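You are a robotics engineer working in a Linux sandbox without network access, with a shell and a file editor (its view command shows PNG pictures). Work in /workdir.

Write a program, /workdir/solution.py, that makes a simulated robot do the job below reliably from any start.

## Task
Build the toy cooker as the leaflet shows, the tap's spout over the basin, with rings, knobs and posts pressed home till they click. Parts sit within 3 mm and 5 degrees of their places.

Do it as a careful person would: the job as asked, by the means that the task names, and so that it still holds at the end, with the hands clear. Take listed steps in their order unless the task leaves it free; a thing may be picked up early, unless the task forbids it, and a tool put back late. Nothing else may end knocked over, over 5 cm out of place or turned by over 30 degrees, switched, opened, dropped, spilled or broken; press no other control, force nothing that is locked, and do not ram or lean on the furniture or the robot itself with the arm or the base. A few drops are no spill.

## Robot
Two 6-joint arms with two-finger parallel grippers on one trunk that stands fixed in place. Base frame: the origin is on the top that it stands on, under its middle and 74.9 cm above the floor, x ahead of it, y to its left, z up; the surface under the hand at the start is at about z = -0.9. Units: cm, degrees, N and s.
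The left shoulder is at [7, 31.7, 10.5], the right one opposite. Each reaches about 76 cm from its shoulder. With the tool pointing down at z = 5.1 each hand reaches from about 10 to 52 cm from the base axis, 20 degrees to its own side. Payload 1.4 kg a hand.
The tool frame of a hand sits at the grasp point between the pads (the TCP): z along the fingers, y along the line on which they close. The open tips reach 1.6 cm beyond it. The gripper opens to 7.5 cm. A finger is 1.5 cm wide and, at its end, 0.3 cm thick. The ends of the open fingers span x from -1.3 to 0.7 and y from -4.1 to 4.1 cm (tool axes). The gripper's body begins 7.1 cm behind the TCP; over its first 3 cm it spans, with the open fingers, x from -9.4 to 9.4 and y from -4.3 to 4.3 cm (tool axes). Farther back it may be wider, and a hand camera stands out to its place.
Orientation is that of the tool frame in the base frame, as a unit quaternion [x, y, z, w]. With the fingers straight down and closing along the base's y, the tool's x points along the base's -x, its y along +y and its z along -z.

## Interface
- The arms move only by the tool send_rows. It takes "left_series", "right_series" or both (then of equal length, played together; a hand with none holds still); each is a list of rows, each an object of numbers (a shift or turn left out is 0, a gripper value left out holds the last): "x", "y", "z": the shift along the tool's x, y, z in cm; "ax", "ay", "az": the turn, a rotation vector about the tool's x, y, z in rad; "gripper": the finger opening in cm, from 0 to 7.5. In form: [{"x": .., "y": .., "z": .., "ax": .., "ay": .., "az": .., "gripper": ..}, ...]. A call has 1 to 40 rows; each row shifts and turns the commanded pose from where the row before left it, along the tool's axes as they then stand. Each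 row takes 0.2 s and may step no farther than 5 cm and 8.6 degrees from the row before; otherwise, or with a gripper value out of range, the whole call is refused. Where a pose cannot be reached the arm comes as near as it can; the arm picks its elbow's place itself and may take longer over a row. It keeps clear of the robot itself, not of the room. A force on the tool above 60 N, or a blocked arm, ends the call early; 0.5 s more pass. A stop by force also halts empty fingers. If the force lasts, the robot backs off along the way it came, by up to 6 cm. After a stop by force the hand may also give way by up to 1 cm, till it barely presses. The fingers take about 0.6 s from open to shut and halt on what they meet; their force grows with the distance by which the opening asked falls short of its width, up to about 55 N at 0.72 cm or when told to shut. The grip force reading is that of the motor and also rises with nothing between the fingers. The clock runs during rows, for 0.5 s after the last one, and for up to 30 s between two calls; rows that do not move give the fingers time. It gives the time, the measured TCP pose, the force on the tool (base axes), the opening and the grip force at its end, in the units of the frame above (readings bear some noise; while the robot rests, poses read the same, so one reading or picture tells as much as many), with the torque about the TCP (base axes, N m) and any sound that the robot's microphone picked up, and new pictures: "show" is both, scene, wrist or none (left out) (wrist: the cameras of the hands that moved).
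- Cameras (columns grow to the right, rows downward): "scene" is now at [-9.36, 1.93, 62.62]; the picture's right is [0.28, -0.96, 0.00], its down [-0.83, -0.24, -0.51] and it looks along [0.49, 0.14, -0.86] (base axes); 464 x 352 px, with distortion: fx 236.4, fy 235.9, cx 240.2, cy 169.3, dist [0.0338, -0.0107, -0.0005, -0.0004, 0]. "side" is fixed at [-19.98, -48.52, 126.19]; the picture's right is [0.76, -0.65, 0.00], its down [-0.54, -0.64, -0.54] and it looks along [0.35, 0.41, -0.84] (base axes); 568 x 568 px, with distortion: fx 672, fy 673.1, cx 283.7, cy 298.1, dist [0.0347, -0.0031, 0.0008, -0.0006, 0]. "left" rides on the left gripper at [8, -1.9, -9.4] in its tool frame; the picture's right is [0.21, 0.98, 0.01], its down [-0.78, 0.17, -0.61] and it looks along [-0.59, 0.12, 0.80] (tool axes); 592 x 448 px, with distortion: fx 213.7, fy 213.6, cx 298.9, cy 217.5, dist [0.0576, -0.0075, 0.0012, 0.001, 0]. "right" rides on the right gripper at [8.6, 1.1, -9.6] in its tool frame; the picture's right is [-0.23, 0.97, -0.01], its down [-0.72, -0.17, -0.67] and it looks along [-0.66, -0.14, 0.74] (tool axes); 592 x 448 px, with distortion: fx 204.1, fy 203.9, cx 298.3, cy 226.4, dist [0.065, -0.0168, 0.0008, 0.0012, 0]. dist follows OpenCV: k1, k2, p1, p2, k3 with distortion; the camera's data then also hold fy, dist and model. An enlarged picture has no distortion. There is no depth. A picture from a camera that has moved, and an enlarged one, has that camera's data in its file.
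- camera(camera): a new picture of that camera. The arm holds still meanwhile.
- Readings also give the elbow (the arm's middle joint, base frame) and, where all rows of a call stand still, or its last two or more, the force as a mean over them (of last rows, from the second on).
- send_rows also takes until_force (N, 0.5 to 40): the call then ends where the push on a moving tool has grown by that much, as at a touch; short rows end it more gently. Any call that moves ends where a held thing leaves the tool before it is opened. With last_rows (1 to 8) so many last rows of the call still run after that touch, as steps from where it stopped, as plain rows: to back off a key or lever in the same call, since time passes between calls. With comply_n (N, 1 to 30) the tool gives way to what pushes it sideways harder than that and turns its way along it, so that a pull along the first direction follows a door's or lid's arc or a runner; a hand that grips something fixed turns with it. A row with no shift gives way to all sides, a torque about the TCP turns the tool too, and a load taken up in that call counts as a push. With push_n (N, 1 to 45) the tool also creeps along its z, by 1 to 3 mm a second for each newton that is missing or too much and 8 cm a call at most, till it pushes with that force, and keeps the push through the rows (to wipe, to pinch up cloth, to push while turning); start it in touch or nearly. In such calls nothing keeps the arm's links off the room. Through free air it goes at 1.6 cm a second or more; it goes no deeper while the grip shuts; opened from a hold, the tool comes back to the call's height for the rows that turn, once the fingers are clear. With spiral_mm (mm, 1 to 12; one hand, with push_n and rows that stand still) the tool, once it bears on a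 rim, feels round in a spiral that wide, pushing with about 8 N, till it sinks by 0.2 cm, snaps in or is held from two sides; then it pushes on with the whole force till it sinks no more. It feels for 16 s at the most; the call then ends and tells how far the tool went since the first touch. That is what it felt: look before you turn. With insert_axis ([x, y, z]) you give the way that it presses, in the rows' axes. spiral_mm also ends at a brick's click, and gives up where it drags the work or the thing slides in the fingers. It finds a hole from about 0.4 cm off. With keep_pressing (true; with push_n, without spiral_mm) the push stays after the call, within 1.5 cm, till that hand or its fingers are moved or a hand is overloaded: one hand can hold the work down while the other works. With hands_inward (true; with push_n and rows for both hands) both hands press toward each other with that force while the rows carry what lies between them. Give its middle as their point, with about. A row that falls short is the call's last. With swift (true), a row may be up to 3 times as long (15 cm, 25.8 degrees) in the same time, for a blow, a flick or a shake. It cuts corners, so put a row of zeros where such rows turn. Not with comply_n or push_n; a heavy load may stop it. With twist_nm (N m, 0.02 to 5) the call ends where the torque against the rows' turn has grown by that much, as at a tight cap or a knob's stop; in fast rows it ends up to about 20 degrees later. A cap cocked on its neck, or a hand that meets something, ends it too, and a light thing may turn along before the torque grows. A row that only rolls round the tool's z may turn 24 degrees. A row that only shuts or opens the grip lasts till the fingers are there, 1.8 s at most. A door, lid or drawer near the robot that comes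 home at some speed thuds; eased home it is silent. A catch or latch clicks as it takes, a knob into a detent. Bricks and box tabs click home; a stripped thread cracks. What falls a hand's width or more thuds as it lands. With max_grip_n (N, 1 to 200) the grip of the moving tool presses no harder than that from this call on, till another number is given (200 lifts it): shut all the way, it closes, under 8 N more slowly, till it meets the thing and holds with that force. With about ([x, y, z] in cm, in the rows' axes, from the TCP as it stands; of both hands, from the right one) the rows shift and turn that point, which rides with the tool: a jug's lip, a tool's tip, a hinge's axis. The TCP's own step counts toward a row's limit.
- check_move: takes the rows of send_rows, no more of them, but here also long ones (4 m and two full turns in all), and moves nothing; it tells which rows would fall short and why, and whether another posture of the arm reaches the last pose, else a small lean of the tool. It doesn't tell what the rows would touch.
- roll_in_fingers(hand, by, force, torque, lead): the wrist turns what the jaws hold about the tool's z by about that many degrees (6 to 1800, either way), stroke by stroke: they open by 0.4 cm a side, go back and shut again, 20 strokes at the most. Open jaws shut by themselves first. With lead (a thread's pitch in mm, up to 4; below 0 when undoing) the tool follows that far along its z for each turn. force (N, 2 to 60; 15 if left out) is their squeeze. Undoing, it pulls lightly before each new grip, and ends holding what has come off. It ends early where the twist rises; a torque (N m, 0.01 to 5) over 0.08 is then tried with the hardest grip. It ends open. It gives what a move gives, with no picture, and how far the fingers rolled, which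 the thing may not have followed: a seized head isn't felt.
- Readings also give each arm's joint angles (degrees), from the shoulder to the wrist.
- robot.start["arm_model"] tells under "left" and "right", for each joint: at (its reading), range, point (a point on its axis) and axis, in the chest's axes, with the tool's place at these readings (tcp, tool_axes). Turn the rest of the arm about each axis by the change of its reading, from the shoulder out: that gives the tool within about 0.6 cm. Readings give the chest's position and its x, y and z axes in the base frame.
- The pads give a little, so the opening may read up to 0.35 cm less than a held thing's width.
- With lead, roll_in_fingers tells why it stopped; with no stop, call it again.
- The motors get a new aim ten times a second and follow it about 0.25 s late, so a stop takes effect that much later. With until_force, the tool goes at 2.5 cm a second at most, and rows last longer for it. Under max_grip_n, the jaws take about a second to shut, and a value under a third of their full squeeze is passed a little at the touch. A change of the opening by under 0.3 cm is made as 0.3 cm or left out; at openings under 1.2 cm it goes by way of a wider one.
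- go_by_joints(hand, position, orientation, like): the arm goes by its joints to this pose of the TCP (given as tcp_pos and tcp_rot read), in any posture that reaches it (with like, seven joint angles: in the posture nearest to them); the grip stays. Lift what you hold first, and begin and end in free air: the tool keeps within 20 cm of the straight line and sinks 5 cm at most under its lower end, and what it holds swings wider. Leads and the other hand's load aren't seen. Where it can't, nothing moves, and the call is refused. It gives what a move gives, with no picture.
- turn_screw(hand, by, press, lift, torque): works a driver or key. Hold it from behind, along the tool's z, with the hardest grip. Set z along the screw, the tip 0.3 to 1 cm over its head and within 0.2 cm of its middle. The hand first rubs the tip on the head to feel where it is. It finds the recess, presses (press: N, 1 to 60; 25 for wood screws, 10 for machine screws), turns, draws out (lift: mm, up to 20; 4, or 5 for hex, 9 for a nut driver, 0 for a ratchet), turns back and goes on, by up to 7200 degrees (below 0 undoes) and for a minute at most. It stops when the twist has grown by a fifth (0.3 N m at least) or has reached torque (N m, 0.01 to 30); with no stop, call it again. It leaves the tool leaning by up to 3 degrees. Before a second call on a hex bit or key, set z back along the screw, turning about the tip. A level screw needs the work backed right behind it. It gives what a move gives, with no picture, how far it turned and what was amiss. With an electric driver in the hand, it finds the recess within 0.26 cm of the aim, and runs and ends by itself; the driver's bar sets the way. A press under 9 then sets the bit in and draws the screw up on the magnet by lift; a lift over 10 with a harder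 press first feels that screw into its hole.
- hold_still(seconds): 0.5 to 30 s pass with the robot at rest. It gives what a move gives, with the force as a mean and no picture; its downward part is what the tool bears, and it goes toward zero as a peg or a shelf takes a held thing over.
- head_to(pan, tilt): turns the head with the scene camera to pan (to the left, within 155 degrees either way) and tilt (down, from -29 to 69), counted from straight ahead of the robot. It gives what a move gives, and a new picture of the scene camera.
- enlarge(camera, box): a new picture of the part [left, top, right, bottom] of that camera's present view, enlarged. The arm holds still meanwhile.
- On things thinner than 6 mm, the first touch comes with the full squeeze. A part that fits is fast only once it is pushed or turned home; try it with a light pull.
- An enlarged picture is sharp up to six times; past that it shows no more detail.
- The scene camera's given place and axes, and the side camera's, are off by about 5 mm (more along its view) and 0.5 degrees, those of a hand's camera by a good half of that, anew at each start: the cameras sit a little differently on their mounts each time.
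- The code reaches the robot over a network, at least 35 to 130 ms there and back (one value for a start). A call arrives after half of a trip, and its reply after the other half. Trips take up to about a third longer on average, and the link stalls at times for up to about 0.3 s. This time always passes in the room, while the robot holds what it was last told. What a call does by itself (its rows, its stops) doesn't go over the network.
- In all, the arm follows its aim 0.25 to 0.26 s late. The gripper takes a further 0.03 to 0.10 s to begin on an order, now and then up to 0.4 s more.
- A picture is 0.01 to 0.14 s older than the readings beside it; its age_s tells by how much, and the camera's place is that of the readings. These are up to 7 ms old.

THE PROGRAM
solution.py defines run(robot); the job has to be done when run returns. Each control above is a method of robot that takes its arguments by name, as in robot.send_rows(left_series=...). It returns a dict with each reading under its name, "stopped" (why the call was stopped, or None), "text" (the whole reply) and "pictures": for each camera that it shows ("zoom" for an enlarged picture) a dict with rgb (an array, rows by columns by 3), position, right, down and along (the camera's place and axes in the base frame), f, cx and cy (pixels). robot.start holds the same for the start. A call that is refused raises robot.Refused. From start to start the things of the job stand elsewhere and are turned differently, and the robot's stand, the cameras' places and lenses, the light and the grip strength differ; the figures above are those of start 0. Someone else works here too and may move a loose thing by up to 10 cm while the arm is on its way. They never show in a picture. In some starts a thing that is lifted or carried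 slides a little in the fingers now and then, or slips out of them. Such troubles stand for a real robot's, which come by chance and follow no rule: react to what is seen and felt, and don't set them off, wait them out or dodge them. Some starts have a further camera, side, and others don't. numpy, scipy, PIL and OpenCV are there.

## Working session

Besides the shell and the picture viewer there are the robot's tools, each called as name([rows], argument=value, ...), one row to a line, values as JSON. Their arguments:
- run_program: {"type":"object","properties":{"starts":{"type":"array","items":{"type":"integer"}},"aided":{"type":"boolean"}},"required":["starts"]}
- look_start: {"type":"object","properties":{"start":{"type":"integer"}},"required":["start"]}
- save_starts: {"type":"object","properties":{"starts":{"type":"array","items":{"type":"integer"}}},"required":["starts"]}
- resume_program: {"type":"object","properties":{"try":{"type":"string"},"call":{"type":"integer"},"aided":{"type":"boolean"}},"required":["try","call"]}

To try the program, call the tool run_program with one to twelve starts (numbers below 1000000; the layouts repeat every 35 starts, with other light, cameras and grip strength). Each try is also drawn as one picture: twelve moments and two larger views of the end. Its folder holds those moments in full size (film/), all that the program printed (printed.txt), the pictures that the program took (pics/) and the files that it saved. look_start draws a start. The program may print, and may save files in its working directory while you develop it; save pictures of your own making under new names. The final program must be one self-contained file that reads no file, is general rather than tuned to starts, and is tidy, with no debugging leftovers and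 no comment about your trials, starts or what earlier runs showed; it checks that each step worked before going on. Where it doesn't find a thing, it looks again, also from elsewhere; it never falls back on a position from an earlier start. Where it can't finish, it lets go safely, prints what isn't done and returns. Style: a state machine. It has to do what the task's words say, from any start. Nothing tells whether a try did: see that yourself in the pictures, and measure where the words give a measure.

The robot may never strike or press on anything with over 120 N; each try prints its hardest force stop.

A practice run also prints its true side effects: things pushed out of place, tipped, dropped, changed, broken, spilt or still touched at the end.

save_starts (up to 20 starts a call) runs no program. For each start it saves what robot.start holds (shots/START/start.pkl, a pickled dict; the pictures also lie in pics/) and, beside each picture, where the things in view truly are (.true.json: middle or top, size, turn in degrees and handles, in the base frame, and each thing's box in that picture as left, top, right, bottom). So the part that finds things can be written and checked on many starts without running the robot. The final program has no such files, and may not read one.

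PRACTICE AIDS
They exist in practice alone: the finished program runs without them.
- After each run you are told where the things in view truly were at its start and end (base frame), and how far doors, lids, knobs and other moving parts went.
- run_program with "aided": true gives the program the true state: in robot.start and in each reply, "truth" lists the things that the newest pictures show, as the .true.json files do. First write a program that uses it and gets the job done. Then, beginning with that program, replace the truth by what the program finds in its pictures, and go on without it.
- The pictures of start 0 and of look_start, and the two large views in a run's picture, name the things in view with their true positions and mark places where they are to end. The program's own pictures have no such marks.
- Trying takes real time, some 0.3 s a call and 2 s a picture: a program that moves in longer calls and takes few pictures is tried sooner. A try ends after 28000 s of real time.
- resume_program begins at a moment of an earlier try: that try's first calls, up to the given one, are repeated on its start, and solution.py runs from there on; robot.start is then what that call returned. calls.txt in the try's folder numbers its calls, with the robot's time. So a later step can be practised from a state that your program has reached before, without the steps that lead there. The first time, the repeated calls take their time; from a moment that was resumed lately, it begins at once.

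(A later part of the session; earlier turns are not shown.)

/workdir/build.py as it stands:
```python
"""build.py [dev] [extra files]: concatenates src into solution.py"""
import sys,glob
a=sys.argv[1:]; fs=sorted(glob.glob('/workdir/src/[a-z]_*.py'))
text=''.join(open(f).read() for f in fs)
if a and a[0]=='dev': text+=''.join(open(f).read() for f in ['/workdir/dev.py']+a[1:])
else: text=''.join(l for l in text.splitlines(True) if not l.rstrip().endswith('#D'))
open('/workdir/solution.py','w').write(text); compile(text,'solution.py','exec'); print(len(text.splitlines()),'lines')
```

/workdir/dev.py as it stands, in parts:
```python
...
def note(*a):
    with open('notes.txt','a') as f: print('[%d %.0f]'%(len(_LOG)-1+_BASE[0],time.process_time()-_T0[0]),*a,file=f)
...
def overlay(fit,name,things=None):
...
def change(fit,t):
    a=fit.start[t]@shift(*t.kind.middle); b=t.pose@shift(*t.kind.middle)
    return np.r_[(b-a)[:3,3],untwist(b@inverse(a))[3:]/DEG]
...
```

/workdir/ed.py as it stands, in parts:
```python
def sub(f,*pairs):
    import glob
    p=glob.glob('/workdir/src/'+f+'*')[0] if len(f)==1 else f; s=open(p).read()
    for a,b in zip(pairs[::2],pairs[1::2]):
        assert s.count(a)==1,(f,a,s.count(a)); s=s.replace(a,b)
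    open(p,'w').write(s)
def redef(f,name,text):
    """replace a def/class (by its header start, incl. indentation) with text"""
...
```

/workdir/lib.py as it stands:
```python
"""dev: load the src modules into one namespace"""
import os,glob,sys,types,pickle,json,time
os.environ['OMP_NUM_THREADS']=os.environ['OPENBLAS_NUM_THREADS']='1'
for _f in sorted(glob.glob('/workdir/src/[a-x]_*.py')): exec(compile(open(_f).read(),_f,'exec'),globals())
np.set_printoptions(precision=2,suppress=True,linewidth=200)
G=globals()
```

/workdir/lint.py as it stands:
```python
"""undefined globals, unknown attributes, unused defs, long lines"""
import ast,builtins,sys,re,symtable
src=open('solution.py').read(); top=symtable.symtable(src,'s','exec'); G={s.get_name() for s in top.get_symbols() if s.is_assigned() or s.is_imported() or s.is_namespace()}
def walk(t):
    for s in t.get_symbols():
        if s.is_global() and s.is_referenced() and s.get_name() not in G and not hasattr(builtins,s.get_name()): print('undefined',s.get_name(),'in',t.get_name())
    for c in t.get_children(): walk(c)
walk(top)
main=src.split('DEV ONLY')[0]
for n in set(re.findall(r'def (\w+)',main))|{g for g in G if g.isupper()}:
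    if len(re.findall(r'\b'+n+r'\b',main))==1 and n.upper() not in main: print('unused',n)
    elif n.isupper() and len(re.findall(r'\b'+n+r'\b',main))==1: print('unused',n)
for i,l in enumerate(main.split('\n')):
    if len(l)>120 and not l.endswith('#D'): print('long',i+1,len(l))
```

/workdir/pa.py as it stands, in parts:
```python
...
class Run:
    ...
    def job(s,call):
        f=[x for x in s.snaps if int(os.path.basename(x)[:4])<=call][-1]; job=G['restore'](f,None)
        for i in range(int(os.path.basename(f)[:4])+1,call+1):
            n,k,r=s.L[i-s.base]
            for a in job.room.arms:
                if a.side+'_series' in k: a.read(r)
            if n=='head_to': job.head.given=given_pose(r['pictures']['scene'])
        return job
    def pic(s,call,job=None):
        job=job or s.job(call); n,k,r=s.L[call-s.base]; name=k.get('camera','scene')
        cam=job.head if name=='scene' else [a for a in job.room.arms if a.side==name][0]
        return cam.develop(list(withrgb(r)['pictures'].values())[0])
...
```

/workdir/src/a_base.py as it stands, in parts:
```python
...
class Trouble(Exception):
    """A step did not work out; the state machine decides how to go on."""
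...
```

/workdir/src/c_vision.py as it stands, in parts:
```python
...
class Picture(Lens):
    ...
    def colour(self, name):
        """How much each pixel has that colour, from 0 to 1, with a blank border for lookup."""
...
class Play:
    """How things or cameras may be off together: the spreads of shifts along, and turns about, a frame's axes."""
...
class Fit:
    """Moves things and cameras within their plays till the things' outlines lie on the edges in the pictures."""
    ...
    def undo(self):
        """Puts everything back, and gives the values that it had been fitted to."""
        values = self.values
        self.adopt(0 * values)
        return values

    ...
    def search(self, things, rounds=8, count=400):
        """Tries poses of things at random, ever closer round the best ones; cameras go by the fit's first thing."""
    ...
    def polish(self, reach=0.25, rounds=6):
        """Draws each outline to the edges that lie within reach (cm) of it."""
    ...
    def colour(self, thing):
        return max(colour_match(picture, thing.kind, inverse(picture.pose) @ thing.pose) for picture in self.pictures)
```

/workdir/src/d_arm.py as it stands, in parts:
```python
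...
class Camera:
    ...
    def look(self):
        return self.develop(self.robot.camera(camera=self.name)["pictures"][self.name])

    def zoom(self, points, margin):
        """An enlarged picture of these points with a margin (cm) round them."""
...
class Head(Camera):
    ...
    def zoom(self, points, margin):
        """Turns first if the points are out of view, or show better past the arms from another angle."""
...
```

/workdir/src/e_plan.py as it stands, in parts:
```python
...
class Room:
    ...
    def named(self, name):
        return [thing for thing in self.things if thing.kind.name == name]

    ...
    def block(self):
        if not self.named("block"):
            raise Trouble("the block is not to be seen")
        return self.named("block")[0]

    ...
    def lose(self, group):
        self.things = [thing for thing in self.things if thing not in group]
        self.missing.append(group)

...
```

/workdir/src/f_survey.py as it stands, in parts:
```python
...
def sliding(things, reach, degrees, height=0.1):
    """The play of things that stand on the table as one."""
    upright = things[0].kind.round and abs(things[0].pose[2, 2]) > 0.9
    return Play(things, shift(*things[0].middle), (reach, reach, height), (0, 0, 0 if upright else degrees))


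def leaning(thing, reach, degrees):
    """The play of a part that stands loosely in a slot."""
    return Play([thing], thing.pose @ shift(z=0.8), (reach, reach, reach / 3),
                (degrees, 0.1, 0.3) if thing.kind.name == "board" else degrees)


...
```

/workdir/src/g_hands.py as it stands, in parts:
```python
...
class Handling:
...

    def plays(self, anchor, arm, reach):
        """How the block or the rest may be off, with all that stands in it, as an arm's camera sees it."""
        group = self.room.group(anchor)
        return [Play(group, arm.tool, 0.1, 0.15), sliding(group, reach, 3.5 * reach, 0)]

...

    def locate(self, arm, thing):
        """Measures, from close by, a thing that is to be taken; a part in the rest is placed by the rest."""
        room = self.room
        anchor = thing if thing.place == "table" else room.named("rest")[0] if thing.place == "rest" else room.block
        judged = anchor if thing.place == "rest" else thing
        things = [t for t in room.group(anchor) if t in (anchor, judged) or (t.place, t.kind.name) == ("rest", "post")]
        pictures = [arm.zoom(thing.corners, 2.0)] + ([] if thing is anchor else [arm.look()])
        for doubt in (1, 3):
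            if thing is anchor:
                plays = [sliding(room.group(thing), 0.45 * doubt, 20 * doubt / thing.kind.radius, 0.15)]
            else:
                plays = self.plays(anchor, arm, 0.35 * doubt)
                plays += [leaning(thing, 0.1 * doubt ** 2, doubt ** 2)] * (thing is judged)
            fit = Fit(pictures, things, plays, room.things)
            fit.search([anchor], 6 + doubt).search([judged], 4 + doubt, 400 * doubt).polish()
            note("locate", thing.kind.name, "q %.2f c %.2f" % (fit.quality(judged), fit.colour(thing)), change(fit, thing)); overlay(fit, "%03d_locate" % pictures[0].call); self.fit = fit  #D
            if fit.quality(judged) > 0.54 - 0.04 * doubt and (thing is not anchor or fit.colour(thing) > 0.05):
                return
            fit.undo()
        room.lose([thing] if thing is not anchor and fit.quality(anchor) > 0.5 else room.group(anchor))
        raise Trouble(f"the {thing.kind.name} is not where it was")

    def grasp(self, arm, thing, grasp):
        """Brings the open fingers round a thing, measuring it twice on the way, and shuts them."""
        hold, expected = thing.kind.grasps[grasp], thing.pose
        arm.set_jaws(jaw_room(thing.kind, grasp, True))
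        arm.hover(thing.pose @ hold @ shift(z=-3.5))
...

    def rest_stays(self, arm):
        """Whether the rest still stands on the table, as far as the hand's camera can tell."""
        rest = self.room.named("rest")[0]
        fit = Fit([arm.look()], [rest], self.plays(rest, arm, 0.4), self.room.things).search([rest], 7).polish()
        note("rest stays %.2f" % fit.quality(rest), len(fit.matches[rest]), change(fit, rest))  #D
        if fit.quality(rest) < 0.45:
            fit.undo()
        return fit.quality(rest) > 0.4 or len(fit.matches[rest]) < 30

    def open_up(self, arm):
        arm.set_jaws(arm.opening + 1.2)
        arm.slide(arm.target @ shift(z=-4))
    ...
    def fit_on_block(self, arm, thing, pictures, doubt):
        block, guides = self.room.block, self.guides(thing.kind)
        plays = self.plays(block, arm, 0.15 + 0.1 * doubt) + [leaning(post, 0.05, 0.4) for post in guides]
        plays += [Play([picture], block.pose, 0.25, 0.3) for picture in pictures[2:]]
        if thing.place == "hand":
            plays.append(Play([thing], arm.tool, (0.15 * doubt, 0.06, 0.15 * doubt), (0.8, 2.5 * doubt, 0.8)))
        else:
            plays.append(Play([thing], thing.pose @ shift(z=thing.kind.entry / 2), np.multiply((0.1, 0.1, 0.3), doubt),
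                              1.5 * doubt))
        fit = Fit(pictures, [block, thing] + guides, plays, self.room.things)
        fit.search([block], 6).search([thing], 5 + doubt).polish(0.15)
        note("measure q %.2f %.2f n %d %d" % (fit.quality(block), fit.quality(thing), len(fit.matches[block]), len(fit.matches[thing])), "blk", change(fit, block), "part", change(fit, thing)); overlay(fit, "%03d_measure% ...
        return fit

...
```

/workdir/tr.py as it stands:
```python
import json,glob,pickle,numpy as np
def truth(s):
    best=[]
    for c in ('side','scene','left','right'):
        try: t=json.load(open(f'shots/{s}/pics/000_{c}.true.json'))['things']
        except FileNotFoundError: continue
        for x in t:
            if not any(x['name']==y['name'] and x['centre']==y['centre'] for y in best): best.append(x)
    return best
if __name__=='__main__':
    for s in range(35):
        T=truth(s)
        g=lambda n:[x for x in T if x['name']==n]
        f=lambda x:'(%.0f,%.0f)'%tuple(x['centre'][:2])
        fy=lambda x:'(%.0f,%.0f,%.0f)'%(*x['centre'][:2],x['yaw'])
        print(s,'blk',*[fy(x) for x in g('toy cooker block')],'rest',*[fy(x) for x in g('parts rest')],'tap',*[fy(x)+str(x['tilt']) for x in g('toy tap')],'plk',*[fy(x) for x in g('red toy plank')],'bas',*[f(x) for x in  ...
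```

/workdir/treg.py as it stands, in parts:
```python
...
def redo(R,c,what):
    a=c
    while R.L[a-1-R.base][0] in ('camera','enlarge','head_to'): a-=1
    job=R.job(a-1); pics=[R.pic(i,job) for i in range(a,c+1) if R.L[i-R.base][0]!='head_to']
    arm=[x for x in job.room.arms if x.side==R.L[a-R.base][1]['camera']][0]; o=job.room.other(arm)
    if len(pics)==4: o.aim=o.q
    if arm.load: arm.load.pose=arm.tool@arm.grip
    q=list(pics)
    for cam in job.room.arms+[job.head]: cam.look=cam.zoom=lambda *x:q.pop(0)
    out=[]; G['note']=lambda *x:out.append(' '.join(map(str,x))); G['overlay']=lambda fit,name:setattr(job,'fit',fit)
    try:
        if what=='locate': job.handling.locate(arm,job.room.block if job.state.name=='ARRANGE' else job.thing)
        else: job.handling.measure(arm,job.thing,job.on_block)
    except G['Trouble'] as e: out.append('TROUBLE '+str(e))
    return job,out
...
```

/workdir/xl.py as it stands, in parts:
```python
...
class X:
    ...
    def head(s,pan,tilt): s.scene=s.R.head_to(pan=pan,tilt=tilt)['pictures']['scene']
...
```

```bash
cd /workdir && cat src/f_survey.py; cat dev.py; cat ed.py
```

```text
# ---------------------------------------------------------------- finding things

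def filled_rest(kinds):
    """The rest with the parts that start in it."""
    d, scale = REST, kinds["rest"].scale
    return [Thing(kinds["rest"], np.eye(4), None)] + [
        Thing(kinds[name], shift(*np.multiply((x, y, d["floor"]), scale)), "rest") for name, x, y in
        (("board", 0, d["board_y"]), ("post", -d["post_x"], d["post_y"]), ("post", d["post_x"], d["post_y"]))]


def sliding(things, reach, degrees, height=0.1):
    """The play of things that stand on the table as one."""
    upright = things[0].kind.round and abs(things[0].pose[2, 2]) > 0.9
    return Play(things, shift(*things[0].middle), (reach, reach, height), (0, 0, 0 if upright else degrees))


def leaning(thing, reach, degrees):
    """The play of a part that stands loosely in a slot."""
    return Play([thing], thing.pose @ shift(z=0.8), (reach, reach, reach / 3),
                (degrees, 0.1, 0.3) if thing.kind.name == "board" else degrees)


class Finder:
    """Looks for things on the table: first by their colours, then by their outlines."""

    def __init__(self, room):
        self.room, self.refuted = room, {}              # by kind and camera, where a closer look has found nothing

    def cells(self, step, round_about=(25, 0), reach=95):
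        """Points on the free part of the table that the arms can get at."""
        points = grid(*[np.arange(-reach, reach + 0.01, step)] * 2, [self.room.table]) + (*round_about[:2], 0)
        free = (self.room.inset(points) > 1) & (length(points[:, :2] - round_about[:2]) <= reach)
        free &= np.min([length(points[:, :2] - base[:2]) for base in ARM_BASES.values()], 0) < 85
        free &= box_distance(points, ROBOT_BOXES) > 1.5
        for thing in self.room.at("table"):
            free &= box_distance(carry(inverse(thing.pose), points + (0, 0, 1)), thing.kind.boxes[:1]) > 0.4
        return points[free]

    def top_view(self, pictures, maps, height=0.0):
        """The highest value that the pictures' maps have at that height over each cell of the room's grid."""
        cells = np.insert(np.indices(Room.CELLS[:2], float).reshape(2, -1).T, 2, self.room.table + height, 1)
        return np.max([lookup(image, picture.pixels(cells + Room.CORNER)) for picture, image in zip(pictures, maps)],
                      0).reshape(Room.CELLS[:2])

    def map_table(self, pictures):
        top = ndimage.binary_opening(self.top_view(pictures, [p.colour("table") for p in pictures]) > 0.6, iterations=1)
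        labels, count = ndimage.label(top)
        sizes = np.bincount(labels[top], minlength=count + 1)
        if sizes.max() < 1000:
            raise Trouble("the table is not to be seen")
        cells = np.argwhere(sizes[labels] > 120) + Room.CORNER[:2]
        corners = cv2.boxPoints(cv2.minAreaRect(cells.astype(np.float32)))
        self.room.edges = ConvexHull(corners).equations - (0, 0, 1)

    def map_clutter(self, pictures):
        """Takes whatever is neither table nor known for an obstacle, as high as the pictures allow it to be."""
        strange = [picture.strange(self.room.things) for picture in pictures]
        inside = self.room.inset(np.moveaxis(np.indices(Room.CELLS[:2]), 0, -1) + Room.CORNER[:2]) > 2.5
        standing = ndimage.binary_opening(inside & (self.top_view(pictures, strange) > 0))
        tallest = 2 * ndimage.maximum_filter(ndimage.distance_transform_edt(standing), 15)
        heights = np.zeros(Room.CELLS[:2])
        for height in range(int(tallest.max())):
            standing &= (self.top_view(pictures, strange, height) > 0) & (height < tallest)
            heights += standing
        self.room.set_clutter(heights)

    def candidates(self, group, lies, pictures, cells, count):
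        """The poses on these cells at which a group of things has the right colours, the best first."""
        kind, found = group[0].kind, []
        members = [(t.kind, inverse(group[0].pose) @ t.pose) for t in group
                   if t is group[0] or (t.place, t.kind.name) == ("rest", "post")]
        stands = [turn(Z, yaw * DEG) @ lie for lie in lies
                  for yaw in ([0] if kind.round and abs(lie[2, 2]) > 0.9 else range(0, 360, 12))]
        for picture in pictures:
            known = np.pad(picture.covered(self.room.things), 1)
            maps = [np.where(known, np.float32(0.2), picture.colour(part.colour)) for part, _ in members]
            for stand in stands:
                probes = cells[:, None] + carry(stand @ members[-1][1], members[-1][0].skin[:3])
                poses = shift(*cells[lookup(maps[-1], picture.pixels(probes)).mean(1) > 0.25].T) @ stand
                scores = np.mean([colour_match(picture, part, inverse(picture.pose) @ poses @ place, image)
                                  for (part, place), image in zip(members, maps)], 0)
                best = np.argsort(-scores)[:300 // len(stands) + 10]
                found += [(scores[i], poses[i]) for i in best if scores[i] > 0.15]
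        chosen, middle = [], shift(*kind.middle)
        for _, pose in sorted(found, key=lambda pair: -pair[0]):
            if len(chosen) < count:
                distances, angles = gap(np.reshape(chosen, (-1, 4, 4)) @ middle, pose @ middle)
                if not ((distances < 0.25 * kind.radius + 1.5) & (angles < 30 * DEG)).any():
                    chosen.append(pose)
        return chosen

    def match(self, group, pose, picture, reach, degrees, rounds):
        """Fits a group to a picture near a pose; gives a merit from 0 to 1, the pose, and how many points showed."""
        things = copy_at(group, pose)
        plays = [sliding(things, reach, degrees)]
        plays += [leaning(t, 0.06, 2 if t.kind.name == "board" else 0.3) for t in things[1:] if t.place == "rest"]
        fit = Fit([picture], things, plays, [thing for thing in self.room.things if thing not in group])
        fit.search(things[:4], rounds, 200 * len(plays)).polish()
        merit = np.mean([fit.quality(thing) for thing in things[:len(plays)]]) * ramp(fit.colour(things[0]), 0.05, 0.4)
        self.fit = fit  #D
        return merit, things[0].pose, len(fit.matches[things[0]])

    def confirm(self, group, view, camera):
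        """Whether a group still stands about where it did, as far as a view or else a closer look can tell."""
        merit, pose, shown = self.match(group, group[0].pose, view, 0.2, 1, 0)
        if merit < 0.4 and shown > 25:
            merit, pose, _ = self.match(group, group[0].pose, camera.zoom(group[0].corners, 3), 0.4, 4, 6)
            note("confirm", group[0].kind.name, "%.2f" % merit)  #D
            if merit < 0.3:
                return False
            set_down(group, pose)
        return True

    def showing(self, parts, picture):
        """How well each of these parts shows at its place on the block."""
        block = self.room.block
        fit = Fit([picture], [block] + parts, [Play([picture], block.pose, 0.4, 0.6)], self.room.things)
        fit.search([block], 7).polish(0.15)
        self.fit = fit  #D
        return [fit.quality(part) for part in parts]

    def recognise(self, group, picture, near):
        """The merit and the pose of the best fit of a group near a point."""
        kind, best, strange = group[0].kind, (0, None), picture.strange(self.room.things)
        cells = self.cells(0.7 + kind.radius / 30, near, 3)
        for i, lie in enumerate(kind.lies):
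            trust = 0.75 if kind.round and i else 1                     # plain sides fit more easily than the top
            for pose in self.candidates(group, [lie], [picture], cells, 5 if kind.name == "tap" else 3):
                if best[0] * kind.contrast < 0.7 * trust:
                    merit, pose, _ = self.match(group, pose, picture, 0.4 + kind.radius / 25, 8, 5)
                    around = Thing(kind, pose).middle + min(kind.radius, 6) * halo(picture.pose[:3, 3] - near, 24)
                    crowded = lookup(strange, picture.pixels(around)).mean() * (kind.name == "tap")
                    best = max(best, (trust * merit * ramp(crowded, 0.55, 0.17), pose), key=lambda pair: pair[0])
        return best

    def find(self, group, views, camera, least=0.38):
        """Takes closer looks where a missing group last was, and at likely places in the views, till it is found."""
        first, kind, looked_at, found = group[0], group[0].kind, [], [(least, None, None)]
        refuted = self.refuted.setdefault((kind.name, camera), [])

        def closer_look(pose):
            return camera.zoom(np.vstack([thing.corners for thing in copy_at(group, pose)]), 3)

        if first.place and camera.name == "scene":
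            found.append((*self.match(group, first.pose, closer_look(first.pose), 0.6, 4, 7)[:2], first.place))
            note("  recall", kind.name, "%.2f" % found[-1][0])  #D
        for pose in self.candidates(group, kind.lies, views, self.cells(0.8 + kind.radius / 18), 60):
            middle = Thing(kind, pose).middle
            if len(looked_at) == 4 or found[-1][0] > 0.55:
                break
            if all(length(middle - point) > 3 for point in refuted + looked_at):
                looked_at.append(middle)
                found.append((*self.recognise(group, closer_look(pose), middle), "table"))
                note("  look", kind.name, middle[:2], "%.2f" % found[-1][0])  #D
                if found[-1][0] < least - 0.1:
                    refuted.append(middle)
        _, pose, place = max(found, key=lambda find: find[0])
        if place:
            first.place = place
            self.room.missing.remove(group)
            self.room.things += set_down(group, pose)
            note("FOUND", kind.name, first.middle[:2], "%.2f" % _, first.pose[2, :3])  #D

    def find_missing(self, views, camera):
        for group in sorted(self.room.missing, key=lambda group: (group[0].kind.name == "tap", -group[0].kind.radius)):
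            self.find(group, views, camera)

    def find_sized(self, make, views, camera):
        """Finds a thing whose size is not known yet."""
        kind, best, pictures = make(1.0), (0.2, []), []
        for pose in self.candidates([Thing(kind, np.eye(4))], kind.lies, views, self.cells(2), 4):
            thing = Thing(kind, pose)
            if not pictures or length(thing.middle - pictures[-1][1]) > 5:
                if best[0] > 0.5:
                    break
                pictures.append((camera.zoom(carry(pose, kind.corners), 5), thing.middle))
            picture, eye = pictures[-1][0], pictures[-1][0].pose[:3, 3]
            sight = shift(*thing.middle)
            sight[:3, :3] = np.transpose([*halo(eye - thing.middle, 4)[:2], unit(eye - thing.middle)])
            plays = [Play([thing], sight, (0, 0, 4.5), 0), sliding([thing], kind.radius / 10, 8, 0)]
            fit = Fit([picture], [thing], plays)
            if fit.search([thing], 9, 600).polish(0.5).quality(thing) > best[0]:
                foot = (thing.pose @ inverse(kind.lies[0]))[:3, 3]
                sized = make((eye[2] - self.room.table) / (eye[2] - foot[2]))
                pose = shift(*eye + sized.scale * (foot - eye)) @ turn(Z, heading(thing.pose)) @ sized.lies[0]
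                best = fit.quality(thing), [Thing(sized, pose)]
        note("SIZED", kind.name, "%.2f" % best[0], [(t.middle[:2], round(t.kind.scale, 3)) for t in best[1]])  #D
        self.room.things += best[1]


# ---------------------------------------------------------------- calibration

class Calibration:
    """Works out from views of the block how joint readings and camera mounts are off, and the toy's size."""
    BLOCK_SPREADS = np.array([2, 2, 0.6, 2 * DEG, 0.03])                # place, heading, size
    HEAD_SPREADS = np.array([[0.5, 0.5, 0.9, 0.5 * DEG, 0.5 * DEG, 0.5 * DEG],          # the camera's mount
                             [0.8, 0.8, 0.2, 0.7 * DEG, 1.0 * DEG, 0]])                 # the mast's foot
    ARM_SPREADS = np.array([np.array([1.2, 1.0, 1.5, 2.8, 2.5, 2.8]) * DEG,             # the joints' zeros
                            [0.25, 0.25, 0.25, 0.3 * DEG, 0.3 * DEG, 0.3 * DEG],        # the camera's mount
                            [0.4, 0.4, 0.3, 0.7 * DEG, 1.3 * DEG, 0],                   # the arm's foot
                            0.3 * SAG + 0.03 * DEG, 0.5 * BACKLASH])
    UNSTEADY = np.r_[[0.05] * 3, [0.13 * DEG] * 3]                      # what no calibration explains

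    def __init__(self, room, head, block):
        self.room, self.head, self.block = room, head, block
        self.first = np.r_[block.pose[:2, 3], room.table, heading(block.pose), block.kind.scale]
        self.sightings = {camera: [] for camera in [head] + room.arms}
        self.values = np.zeros(17 + self.ARM_SPREADS.size * len(room.arms))

    def postures(self, arm, planner, count):
        """Postures, unlike each other and near the block, from which a hand's camera sees it."""
        top = carry(self.block.pose, self.block.kind.points[self.block.kind.points[:, 2] == 0][::9])
        q, eyes, seen = planner.lookouts(arm, top, 60, 40000)
        good = seen.mean(1) >= np.clip(np.sort(seen.mean(1))[-6 * count:].min(initial=1), 0.5, 0.85)
        q, away = q[good], length(eyes - top.mean(0))[good]
        if len(q) < count:
            raise Trouble(f"the {arm.side} hand's camera cannot be brought to see the block")
        chosen = [np.argsort(away)[len(q) // 2]]
        while len(chosen) < count:
            unlike = length((q[:, None] - q[chosen]) * (1.3, 1, 1, 1, 1, 0.6)).min(1)
            chosen.append((unlike / (away + 25)).argmax())
        return q[chosen]

    def add(self, camera, picture, shifts, degrees):
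        """Measures the camera's pose, which may be off by that much, against the block; tells whether it could."""
        frame = picture.pose if camera is self.head else camera.tool
        lever, play = inverse(picture.pose) @ frame, Play([picture], frame, shifts, degrees)
        fit = Fit([picture], [self.block], [play], self.room.things)
        for _ in range(3):
            fit.undo()
            if fit.search([self.block], 11, 700).polish(0.4).quality(self.block) > 0.55:
                break
        note("sight", camera.name, "q %.2f" % fit.quality(self.block), fit.values * play.spreads / np.repeat((1, DEG), 3))  #D
        if fit.quality(self.block) > 0.45:
            doubt = np.linalg.inv(fit.knowledge + 0.01 * np.eye(6)) * np.outer(play.spreads, play.spreads)
            relative = inverse(self.block.pose) @ picture.pose
            relative[:3, 3] /= self.block.kind.scale
            weights = np.linalg.inv(np.linalg.cholesky(2 * doubt + np.diag(self.UNSTEADY ** 2)))
            self.sightings[camera].append((picture.given, camera.slack, relative, lever, weights))
            self.solve()
        return fit.quality(self.block) > 0.45

    def check(self, pan, tilt):
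        """Adds a view of the head, turned by that much from the block, which must not have moved meanwhile."""
        self.head.turn_to(*self.head.angles_for(self.block.middle, (pan, tilt)))
        if not self.add(self.head, self.head.zoom(self.block.corners, 2), 0.5, 0.5):
            raise Trouble("the block is not where it was")

    def adopt(self, values):
        own = values[5:17].reshape(2, 6) * self.HEAD_SPREADS
        self.head.mount_error, self.head.base = own[0], twist(own[1])
        for arm, own in zip(self.room.arms, values[17:].reshape(-1, 5, 6) * self.ARM_SPREADS):
            arm.offsets, arm.mount_error, arm.base = own[0], own[1], arm.given_base @ twist(own[2])
            arm.sag, arm.backlash = SAG + own[3], abs(BACKLASH + own[4])
        x, y, self.room.table, yaw, scale = self.first + values[:5] * self.BLOCK_SPREADS
        return shift(x, y, self.room.table + BLOCK["high"] * scale) @ turn(Z, yaw), scale

    def misses(self, values):
        pose, scale = self.adopt(values)
        out = [values]
        for camera, sightings in self.sightings.items():
            if sightings:
                given, slack, relative, lever, weights = (np.array(column) for column in zip(*sightings))
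                relative[:, :3, 3] *= scale
                miss = untwist(inverse(pose @ relative @ lever) @ camera.true_pose(given, slack) @ lever)
                miss = weights @ miss[..., None]
                out.append((miss / (1 + (miss ** 2).sum(1, keepdims=True) / 40) ** 0.3).ravel())
        return np.concatenate(out)

    def solve(self):
        self.values = least_squares(self.misses, self.values, method="lm", xtol=1e-4, ftol=1e-5).x
        self.block.pose, scale = self.adopt(self.values)
        self.block.kind = make_block(scale)


# ================================================================ DEV ONLY
import pickle, time, os, sys, traceback
np.set_printoptions(precision=2,suppress=True,linewidth=200)
_LOG=[]; _T0=[0]
def note(*a):
    with open('notes.txt','a') as f: print('[%d %.0f]'%(len(_LOG)-1+_BASE[0],time.process_time()-_T0[0]),*a,file=f)
class Recorder:
    def __init__(s,robot):
        s._r=robot; s.start=robot.start; s.Refused=robot.Refused; _T0[0]=time.process_time(); s._add('start',{},robot.start)
    def _add(s,n,k,r):
        for c,p in r.get('pictures',{}).items(): p['call']=len(_LOG)+_BASE[0]
        e=(n,k,{a:({c:{x:y for x,y in p.items() if x!='rgb'} for c,p in b.items()} if a=='pictures' else b) for a,b in r.items()})
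        _LOG.append(e)
        with open('log.pkl','ab') as f: pickle.dump(e,f)
    def __getattr__(s,n):
        def f(**k):
            try: r=getattr(s._r,n)(**k)
            except s.Refused as e: note('REFUSED',n,str(e)[:300]); raise
            s._add(n,k,r)
            if r.get('stopped'): note('STOPPED',r['stopped'])
            if r.get('heard'): note('HEARD',r['heard'])
            return r
        return f
def true_things():
    out=[]
    for n,k,r in _LOG[::-1]:
        if r.get('truth'): return r['truth']
    return out
def overlay(fit,name,things=None):
    os.makedirs('ov',exist_ok=True)
    for j,p in enumerate(fit.pictures):
        im=p.rgb[:,:,::-1].copy(); k=2 if p.warp.any() else 1.3; im=cv2.resize(im,None,fx=k,fy=k,interpolation=cv2.INTER_CUBIC)
        for pic,t,pts,nr in fit.sights(things or fit.things,400):
            if pic is p:
                u=p.pixels(carry(t.pose,pts)); d,c=p.seek(u,nr,np.full(len(u),3.0))
                for a,dd,cc in zip(u,d,c): cv2.circle(im,tuple(np.round(((a+.5)*k-.5)*16).astype(int)),14,(0,255,0) if cc>.4 and abs(dd)<1.2 else (255,0,255),-1,cv2.LINE_AA,4)
        cv2.imwrite('ov/%s_%d.jpg'%(name,j),im,[1,88])
_pinit=Picture.__init__
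def _pi(s,data,*a): _pinit(s,data,*a); s.call=data.get('call',-1)
Picture.__init__=_pi
def guarded(f):
    def g(robot):
        try: f(robot)
        except Exception: note(traceback.format_exc()); print('CRASH')
    return g
def change(fit,t):
    a=fit.start[t]@shift(*t.kind.middle); b=t.pose@shift(*t.kind.middle)
    return np.r_[(b-a)[:3,3],untwist(b@inverse(a))[3:]/DEG]
class _P(pickle.Pickler):
    def persistent_id(s,o):
        if isinstance(o,type) and globals().get(o.__name__) is o and o.__module__==Thing.__module__: return ('cls',o.__name__)
        t=type(o).__name__
        if t=='Recorder': return ('robot',)
        if t=='Kind': return ('kind',o.name,float(o.scale))
        if t=='State': return ('state',o.name)
        if t in('Picture','Fit'): return ('none',)
def snapshot(job):
    os.makedirs('st',exist_ok=True); note('==',job.state.name)
    with open('st/%04d_%s.pkl'%(len(_LOG)-1+_BASE[0],job.state.name),'wb') as f:
        c=job.room.clutter; job.room.clutter=None; _P(f).dump(job); job.room.clutter=c
    if globals().get('STOP') and STOP(job): raise SystemExit
def restore(f,robot):
    cache={}
    class U(pickle.Unpickler):
        def persistent_load(s,p):
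            if p[0]=='cls': return globals()[p[1]]
            if p[0]=='robot': return robot
            if p[0]=='state': return State[p[1]]
            if p[0]=='kind':
                if p[1]=='leaflet': return make_leaflet(p[2])
                if p[2] not in cache: cache[p[2]]=make_kinds(p[2])
                return cache[p[2]][p[1]]
    job=U(open(f,'rb')).load(); job.room.set_clutter(job.room.heights); return job
_BASE=[0]
def run(robot):
    robot=Recorder(robot)
    try:
        if globals().get('RESUME'):
            _BASE[0]=int(os.path.basename(RESUME)[:4]); job=restore(RESUME,robot)
            if globals().get('PATCH'): PATCH(job)
        else: job=Job(robot)
        globals()['JOB']=job; job.run()
    except SystemExit: pass
    except Exception: note(traceback.format_exc()); print('CRASH')
def sub(f,*pairs):
    import glob
    p=glob.glob('/workdir/src/'+f+'*')[0] if len(f)==1 else f; s=open(p).read()
    for a,b in zip(pairs[::2],pairs[1::2]):
        assert s.count(a)==1,(f,a,s.count(a)); s=s.replace(a,b)
    open(p,'w').write(s)
def redef(f,name,text):
    """replace a def/class (by its header start, incl. indentation) with text"""
    import glob,re
    p=glob.glob('/workdir/src/'+f+'*')[0]; L=open(p).read().split('\n')
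    i=[k for k,l in enumerate(L) if l.startswith(name)]; assert len(i)==1,(name,i); i=i[0]
    ind=len(name)-len(name.lstrip()); j=i+1
    while j<len(L) and (not L[j].strip() or len(L[j])-len(L[j].lstrip())>ind): j+=1
    while not L[j-1].strip(): j-=1
    new=text.strip('\n').split('\n') if text.strip() else []
    if not new:
        while j<len(L) and not L[j].strip() and not L[i-1].strip(): i-=1
    open(p,'w').write('\n'.join(L[:i]+new+L[j:]))
```

```bash
cd /workdir && cat pa.py fd.py | head -90; ./py <<'E'
from ed import *
redef('g','    def locate','''
    def locate(self, arm, thing):
        """Measures, from close by, a thing that is to be taken; the rest and the posts in it are measured as one."""
        room = self.room
        anchor = thing if thing.place == "table" else room.named("rest")[0] if thing.place == "rest" else room.block
        fixed = [anchor] + [post for post in room.named("post") if post.place == thing.place == "rest"]
        loose = [thing] * (thing.place == "socket")
        pictures = [arm.zoom(thing.corners, 2.0)]
        if thing is not anchor:
            pictures += [arm.look(), self.head.zoom(anchor.corners, 3)]
        for doubt in (1, 3):
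            if thing is anchor:
                plays = [sliding(room.group(thing), 0.45 * doubt, 20 * doubt / thing.kind.radius, 0.15)]
            else:
                plays = self.plays(anchor, arm, 0.35 * doubt, pictures[2:])
                plays += [leaning(part, 0.1 * doubt ** 2, doubt ** 2) for part in loose]
            fit = Fit(pictures, fixed + loose, plays, room.things)
            fit.search(fixed, 6 + doubt).search(loose or fixed, 4 + doubt, 400 * doubt).polish()
            quality = max(fit.quality(t) for t in loose or fixed if t in (thing, anchor))
            note("locate", thing.kind.name, "q %.2f c %.2f" % (quality, fit.colour(thing)), change(fit, thing), ["%.2f" % fit.quality(t) for t in fit.things]); overlay(fit, "%03d_locate" % pictures[0].call); self.fit = fit  #D
            if quality > 0.54 - 0.04 * doubt and (thing is not anchor or fit.colour(thing) > 0.05):
                return
            fit.undo()
        room.lose(loose if loose and fit.quality(anchor) > 0.5 else room.group(anchor))
        raise Trouble(f"the {thing.kind.name} is not where it was")
''')
redef('g','    def plays','''
    def plays(self, anchor, arm, reach, others=()):
        """How the block or the rest may be off with all in it, as an arm sees it; and so may other cameras' pictures."""
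        group = self.room.group(anchor)
        return [Play(group, arm.tool, 0.1, 0.15), sliding(group, reach, 3.5 * reach, 0),
                *(Play([picture], anchor.pose, 0.25, 0.3) for picture in others)]
''')
sub('g','''        plays = self.plays(block, arm, 0.15 + 0.1 * doubt) + [leaning(post, 0.05, 0.4) for post in guides]
        plays += [Play([picture], block.pose, 0.25, 0.3) for picture in pictures[2:]]
''','''        plays = self.plays(block, arm, 0.15 + 0.1 * doubt, pictures[2:]) + [leaning(post, 0.05, 0.4) for post in guides]
''')
sub('treg.py',"    out=[]; G","""    if what=='locate' and not any(R.L[i-R.base][1].get('camera')=='scene' for i in range(a,c+1)):
        h=max(i for i in range(a) if R.L[i-R.base][0]=='head_to' and abs(R.L[i-R.base][1]['pan']-5)<.1); job.head.zoom=lambda *x:R.pic(h)
    out=[]; G""")
E
python3 treg.py 016 locate 'board|post' 2>&1 | cut -c1-220
```

```text
"""pa.py: helpers to get pictures + job state at a call of a run"""
from rp import *
class Run:
    def __init__(s,d):
        s.d=os.path.abspath(d if d.startswith('/') else '/workdir/runs/'+d); s.L=readlog(s.d)
        if 'restore' not in G: load()
        s.snaps=sorted(glob.glob(s.d+'/st/*.pkl'),key=lambda f:(os.path.basename(f)[:4],os.path.getmtime(f))); s.base=int(os.path.basename(s.snaps[0])[:4])
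    def job(s,call):
        f=[x for x in s.snaps if int(os.path.basename(x)[:4])<=call][-1]; job=G['restore'](f,None)
        for i in range(int(os.path.basename(f)[:4])+1,call+1):
            n,k,r=s.L[i-s.base]
            for a in job.room.arms:
                if a.side+'_series' in k: a.read(r)
            if n=='head_to': job.head.given=given_pose(r['pictures']['scene'])
        return job
    def pic(s,call,job=None):
        job=job or s.job(call); n,k,r=s.L[call-s.base]; name=k.get('camera','scene')
        cam=job.head if name=='scene' else [a for a in job.room.arms if a.side==name][0]
        return cam.develop(list(withrgb(r)['pictures'].values())[0])
    def truth(s,call):
        for i in range(call-s.base,-1,-1):
            if s.L[i][2].get('truth'): return s.L[i][2]['truth']
"""fd.py: fit dims. groups: list of (pictures, thing, plays-maker, others)"""
from pa import *
def fitdims(make,D,keys,groups,prior=0.1,rounds=7,extra=None,reach=0.2):
    d0=np.array([D[k] for k in keys]); n=len(keys)
    fits=[Fit(p,[t],pl,o) for p,t,pl,o in groups]
    def setd(v):
        for k,x in zip(keys,v): D[k]=float(x)
        ks={}
        for p,t,pl,o in groups:
            if t.kind.scale not in ks: ks[t.kind.scale]=make(t.kind.scale)
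            t.kind=ks[t.kind.scale]
    d=d0.copy()
    for it in range(rounds):
        setd(d); obs=[]
        for fi,f in enumerate(fits):
            for p,t,pts,nr in f.sights(f.things,4000):
                eye=(inverse(t.pose)@p.pose)[:3,3]; allp=t.kind.outline(eye)[0]; idx=length(pts[:,None]-allp).argmin(1)
                th=carry(inverse(p.pose)@t.pose,pts); u=p.project(th); pc=p.focal[0]/th[:,2]
                o,c=p.seek(u,nr,np.clip(reach*.75**it*pc,2,14)); obs.append((fi,p,t,eye,idx,len(allp),u+o[:,None]*nr,nr,np.sqrt(c)/np.hypot(.5,.01*pc)))
        base=[t.kind.outline(eye)[0][idx] for fi,p,t,eye,idx,*_ in obs]; der=[]
        for j in range(n):
            for e in (1e-5,-1e-5):
                setd(d+e*np.eye(n)[j]); o=[t.kind.outline(eye)[0] for fi,p,t,eye,*_ in obs]
                if all(len(a)==b[5] for a,b in zip(o,obs)): break
            der.append([(a[b[4]]-c)/e for a,b,c in zip(o,obs,base)])
        setd(d); cuts=np.cumsum([n]+[len(f.values) for f in fits])
        def res(x):
            out=[(x[:n]-d0)/prior,x[n:]]
            if extra: out.append(np.array(extra(dict(D,**dict(zip(keys,x[:n])))))/0.003)
            for i,(fi,p,t,eye,idx,_,u,nr,w) in enumerate(obs):
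                pts=base[i]+sum((x[j]-d[j])*der[j][i] for j in range(n))
                r=w*((p.project(carry(fits[fi].seen(p,t,x[cuts[fi]:cuts[fi+1]]),pts))-u)*nr).sum(1); k=max(3*.7**it,1)
                out.append(np.sign(r)*k*np.sqrt(np.log1p((r/k)**2)))
            return np.concatenate(out)
        s=least_squares(res,np.concatenate([d]+[f.values for f in fits]),method='lm',max_nfev=600); x=s.x; d=x[:n]
        for i,f in enumerate(fits): f.adopt(x[cuts[i]:cuts[i+1]])
    setd(d); sd=np.sqrt(np.diag(np.linalg.inv(s.jac.T@s.jac)))[:n]
    print(', '.join('%s=%.3f(%.3f)'%a for a in zip(keys,d,sd)))
    for f in fits: f.polish(0.05,1); print('q %.2f'%f.quality(f.things[0]),G['change'](f,f.things[0]))
    return fits
def show(fits,out='/workdir/v/a.png',cols=3,size=520,margin=0.5):
    ims=[]
    for f in fits:
        for p,t,pts,nr in f.sights(f.things[-1:],4000):
            u=p.pixels(carry(t.pose,pts)); c0=(u.min(0)+u.max(0))/2; w=np.ptp(u,axis=0).max()*1.15; k=size/w
            M=np.array([[k,0,size/2-k*c0[0]],[0,k,size/2-k*c0[1]]]); im=cv2.warpAffine(p.rgb[:,:,::-1],M,(size,size),flags=cv2.INTER_CUBIC)
            d,c=p.seek(u,nr,np.full(len(u),3.0))
            for a,dd,cc in zip(u@M[:,:2].T+M[:,2],d,c): cv2.circle(im,tuple(np.round(a*16).astype(int)),18,(0,255,0) if cc>.4 and abs(dd)<1.2 else (255,0,255),-1,cv2.LINE_AA,4)
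            ims.append(im)
    from mont import mont; mont(ims,cols,out)
35 652 post post q 0.80 c 1.00 =>  post q 0.65 c 1.00 [-0.03 0.06 -0.03 -0.06 0.04 0.07] ['0.65', '0.72', '0.63']
35 657 post post q 0.77 c 0.99 =>  post q 0.63 c 0.98 [-0.03 0. 0.04 -0.06 0.15 -0.03] ['0.63', '0.72', '0.56']
36 840 post post q 0.73 c 0.70 =>  post q 0.62 c 0.93 [-0.15 -0.13 0.05 -0.27 0.06 0.01] ['0.47', '0.55', '0.62']
36 845 post post q 0.80 c 0.98 =>  post q 0.64 c 0.98 [-0.07 -0.15 0.01 -0.22 0.06 -0.05] ['0.51', '0.36', '0.64']
36 893 post post q 0.70 c 0.18 =>  post q 0.51 c 0.71 [-0.07 0.11 0.02 -0.03 0.02 0.14] ['0.51', '0.50']
36 898 post post q 0.86 c 0.72 =>  post q 0.63 c 0.72 [-0.03 0.09 -0.02 0.06 0.03 1.56] ['0.43', '0.63']
36 943 board board q 0.43 c 0.78 =>  board q 0.78 c 0.24 [-0.12 -0.06 0.1 0.02 0.02 0.03] ['0.78']
41 623 post post q 0.84 c 0.99 =>  post q 0.73 c 1.00 [-0.09 -0.4 0.02 0.02 0.31 -0.48] ['0.54', '0.73', '0.47']
41 628 post post q 0.81 c 0.98 =>  post q 0.70 c 0.99 [-0.06 -0.34 -0.11 0.12 0.27 -0.4 ] ['0.54', '0.70', '0.48']
41 682 post post q 0.78 c 0.97 =>  post q 0.68 c 0.97 [ 0.09 0.18 -0.03 -0.02 0.02 0.1 ] ['0.66', '0.68']
41 687 post post q 0.87 c 0.98 =>  post q 0.71 c 0.98 [0.03 0.17 0.02 0.08 0.02 0.12] ['0.71', '0.71']
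41 735 board board q 0.73 c 0.65 =>  board q 0.68 c 0.88 [ 0.08 0.06 -0.03 -0.03 0.02 0.06] ['0.68']
41 740 board board q 0.88 c 0.58 =>  board q 0.74 c 0.88 [ 0.01 0.08 -0.11 -0.02 -0.02 -0.04] ['0.74']
42 703 post post q 0.77 c 0.98 =>  post q 0.67 c 1.00 [ 0.15 -0.05 0.13 0.11 0.62 0.06] ['0.50', '0.67', '0.51']
42 708 post post q 0.82 c 0.98 =>  post q 0.72 c 0.98 [ 0.11 -0.03 0.14 0.17 0.57 0.01] ['0.51', '0.72', '0.52']
42 762 post post q 0.78 c 1.00 =>  post q 0.66 c 1.00 [-0.05 0.03 -0. -0.23 0.03 0.08] ['0.66', '0.57']
42 766 post post q 0.76 c 1.00 =>  post q 0.67 c 0.99 [-0.06 -0.01 -0.02 -0.18 -0.04 0.02] ['0.67', '0.58']
42 812 board board q 0.59 c 0.10 =>  board q 0.74 c 0.54 [-0.33 0.28 0.16 -0.01 0. 2.29] ['0.74']
42 817 board board q 0.34 c 0.00 =>  board q 0.60 c 0.54 [-0.37 0.29 0.11 0. 0.03 2.21] ['0.60']
42 834 board board q 0.62 c 0.12 =>  board q 0.75 c 0.66 [-0.05 -0.08 0.11 0.01 0.03 0.08] ['0.75']
42 839 board board q 0.53 c 0.05 =>  board q 0.70 c 0.66 [-0.03 -0.13 0.11 0.01 0.01 0.05] ['0.70']
42 856 board board q 0.59 c 0.07 =>  board q 0.68 c 0.66 [ 0.02 -0.18 0.14 0.03 0.07 0.09] ['0.68']
42 861 board board q 0.30 c 0.04 =>  board q 0.58 c 0.66 [-0.06 -0.17 0.14 -0.01 0.03 -0.03] ['0.58']
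43 548 post post q 0.78 c 1.00 =>  post q 0.70 c 1.00 [-0.03 -0.07 0.08 0.15 -0.08 -0. ] ['0.62', '0.70', '0.52']
43 553 post post q 0.78 c 1.00 =>  post q 0.71 c 1.00 [-0.08 -0.09 0.1 0.1 -0.03 -0.02] ['0.65', '0.71', '0.52']
43 605 post post q 0.64 c 1.00 =>  post q 0.74 c 1.00 [ 0.09 0.02 -0.09 -0.02 -0.27 0. ] ['0.74', '0.63']
43 610 post post q 0.80 c 1.00 =>  post q 0.71 c 1.00 [ 0.11 0. -0.06 0.04 -0.15 -0.06] ['0.71', '0.59']
43 653 board board q 0.65 c 0.18 =>  board q 0.80 c 0.94 [-0.11 -0.01 -0.01 -0.02 -0.03 0.3 ] ['0.80']
43 658 board board q 0.60 c 0.13 =>  board q 0.74 c 0.94 [-0.11 0.01 -0.04 -0.01 -0.02 0.31] ['0.74']
```

```bash
cd /workdir && ./py <<'E'
from ed import *
redef('g','    def rest_stays','''
    def rest_stays(self, arm):
        """Whether the rest still stands on the table, as far as the cameras can tell."""
        rest = self.room.named("rest")[0]
        pictures = [arm.look(), self.head.zoom(rest.corners, 3)]
        fit = Fit(pictures, [rest], self.plays(rest, arm, 0.4, pictures[1:]), self.room.things).search([rest], 7).polish()
        note("rest stays %.2f" % fit.quality(rest), len(fit.matches[rest]), change(fit, rest)); overlay(fit, "%03d_stays" % pictures[0].call)  #D
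        if fit.quality(rest) < 0.45:
            fit.undo()
        return fit.quality(rest) > 0.36 or len(fit.matches[rest]) < 30
''')
E
python3 build.py dev && python3 lint.py; cat tplan.py; timeout 500 python3 tplan.py 2 6 32 2>&1 | tail -30
```

```text
2466 lines
undefined STOP in snapshot
undefined RESUME in run
undefined PATCH in run
long 1396 121
long 1845 121
long 1920 122
from lib import *
from tr import truth
def world(s):
    Tt=truth(s); g=lambda n:[x for x in Tt if x['name']==n]
    b=g('toy cooker block')[0]; sc=b['size'][0]/27; z0=b['foot_top_z'][0]; K=make_kinds(sc); room=Room(); room.table=z0
    def at(t,kind,lie=0,dz=0,dy=0): return shift(*t['centre'][:2],z0+dz)@turn(Z,(t['yaw']+dy)*DEG)
    names={'toy cooker block':'block','parts rest':'rest','toy sink basin':'basin','toy tap':'tap','toy hob ring':'ring','red toy knob':'red knob','blue toy knob':'blue knob','grooved post':'post','tiled back board':'board','red toy plank':'plank'}
    H=np.zeros(room.CELLS[:2]); P=grid(np.arange(room.CELLS[0]),np.arange(room.CELLS[1]),[0])+room.CORNER
    for t in Tt:
        if t['name'] in names:
            k=K[names[t['name']]]; M=at(t,k)
            if k.name in('post','board'): room.things.append(Thing(k,shift(z=.6*sc)@M,'rest'))
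            else: room.things.append(Thing(k,M@k.lies[(2 if s==8 else s%2) if k.name=='tap' else 0]))
        elif t['name']=='leaflet': room.things.append(Thing(make_leaflet(t['size'][0]/42),at(t,0)))
        else:
            l=carry(inverse(at(t,0)),P); H[((abs(l[:,0])<t['size'][0]/2)&(abs(l[:,1])<t['size'][1]/2)).reshape(H.shape)]=t['size'][2]+3
    room.set_clutter(H)
    R=types.SimpleNamespace(start=pickle.load(open(f"/workdir/shots/{s}/start.pkl","rb"))); room.arms=[Arm(R,room,h) for h in ARM_BASES]
    for a in room.arms: a.read_q=a.aim=STOWED
    return room,K,sc
if __name__=='__main__':
  for s in (map(int,sys.argv[1:]) if sys.argv[1:] else range(35)):
    t0=time.time(); room,K,sc=world(s); pl=Planner(room); blk=[t for t in room.things if t.kind.name=='block'][0]; out=[]
    c0=pl.building_cost(blk,blk.pose,STEPS); P=pl.better_stand(blk,STEPS); pre='%3.0f'%c0
    if P is not None:
        c,arm,g,aside=pl.drag(blk,P); pre+='>%2.0f %s(%3.0f,%3.0f,%3.0f)%s'%(pl.building_cost(blk,P,STEPS,aside),arm.side[0],*(P-blk.pose)[:2,3],np.degrees(heading(inverse(blk.pose)@P)),''.join(t.kind.name[:2] for t in aside))
        for t in aside:
            c,m=pl.way_aside(t,[Thing(blk.kind,p) for p in blend(blk.pose,P,np.linspace(0,1,4))])
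            if np.isfinite(c): t.pose=m.target.pose
            else: pre+='!'
        blk.pose=P
    t1=time.time()-t0; B=blk.pose
    for i,(name,p) in enumerate(STEPS):
        loose,goals=pl.open_step(STEPS[i:]); goal=goals[0]; t,r=allot(loose,goals,pl.route)
        if np.isfinite(r[0]): m=r[1]; out.append('%s%s%.0f/%d'%(m.arm.side[0].upper(),{'home':'','table':'t','socket':'s'}[m.target.place],r[0],np.degrees(np.arccos(-K[name].grasps[m.grasp][2,2]))))
        else: out.append('**'+name[:5])
        t.pose=goal.pose; t.place='home'
    print('%2d %-28s'%(s,pre),' '.join('%-5s'%o for o in out),'%.0f/%.0fs'%(t1,time.time()-t0),flush=True)
 2  77>63 r( -8,  0, 45)        R1/15 **tap R2/15 R3/10 R2/7  L2/0  R2/7  L1/10 L2/30 L2/27 Rt8/0 52/57s
 6  36                          R1/0  Lt20/86 R2/7  R2/0  L2/7  R2/0  R2/0  L1/19 R3/48 R4/55 R2/24 6/11s
32  35                          R1/0  Rt16/113 R2/0  R2/0  R2/7  R2/0  R2/0  R2/30 L3/19 R2/48 R2/24 6/11s
```

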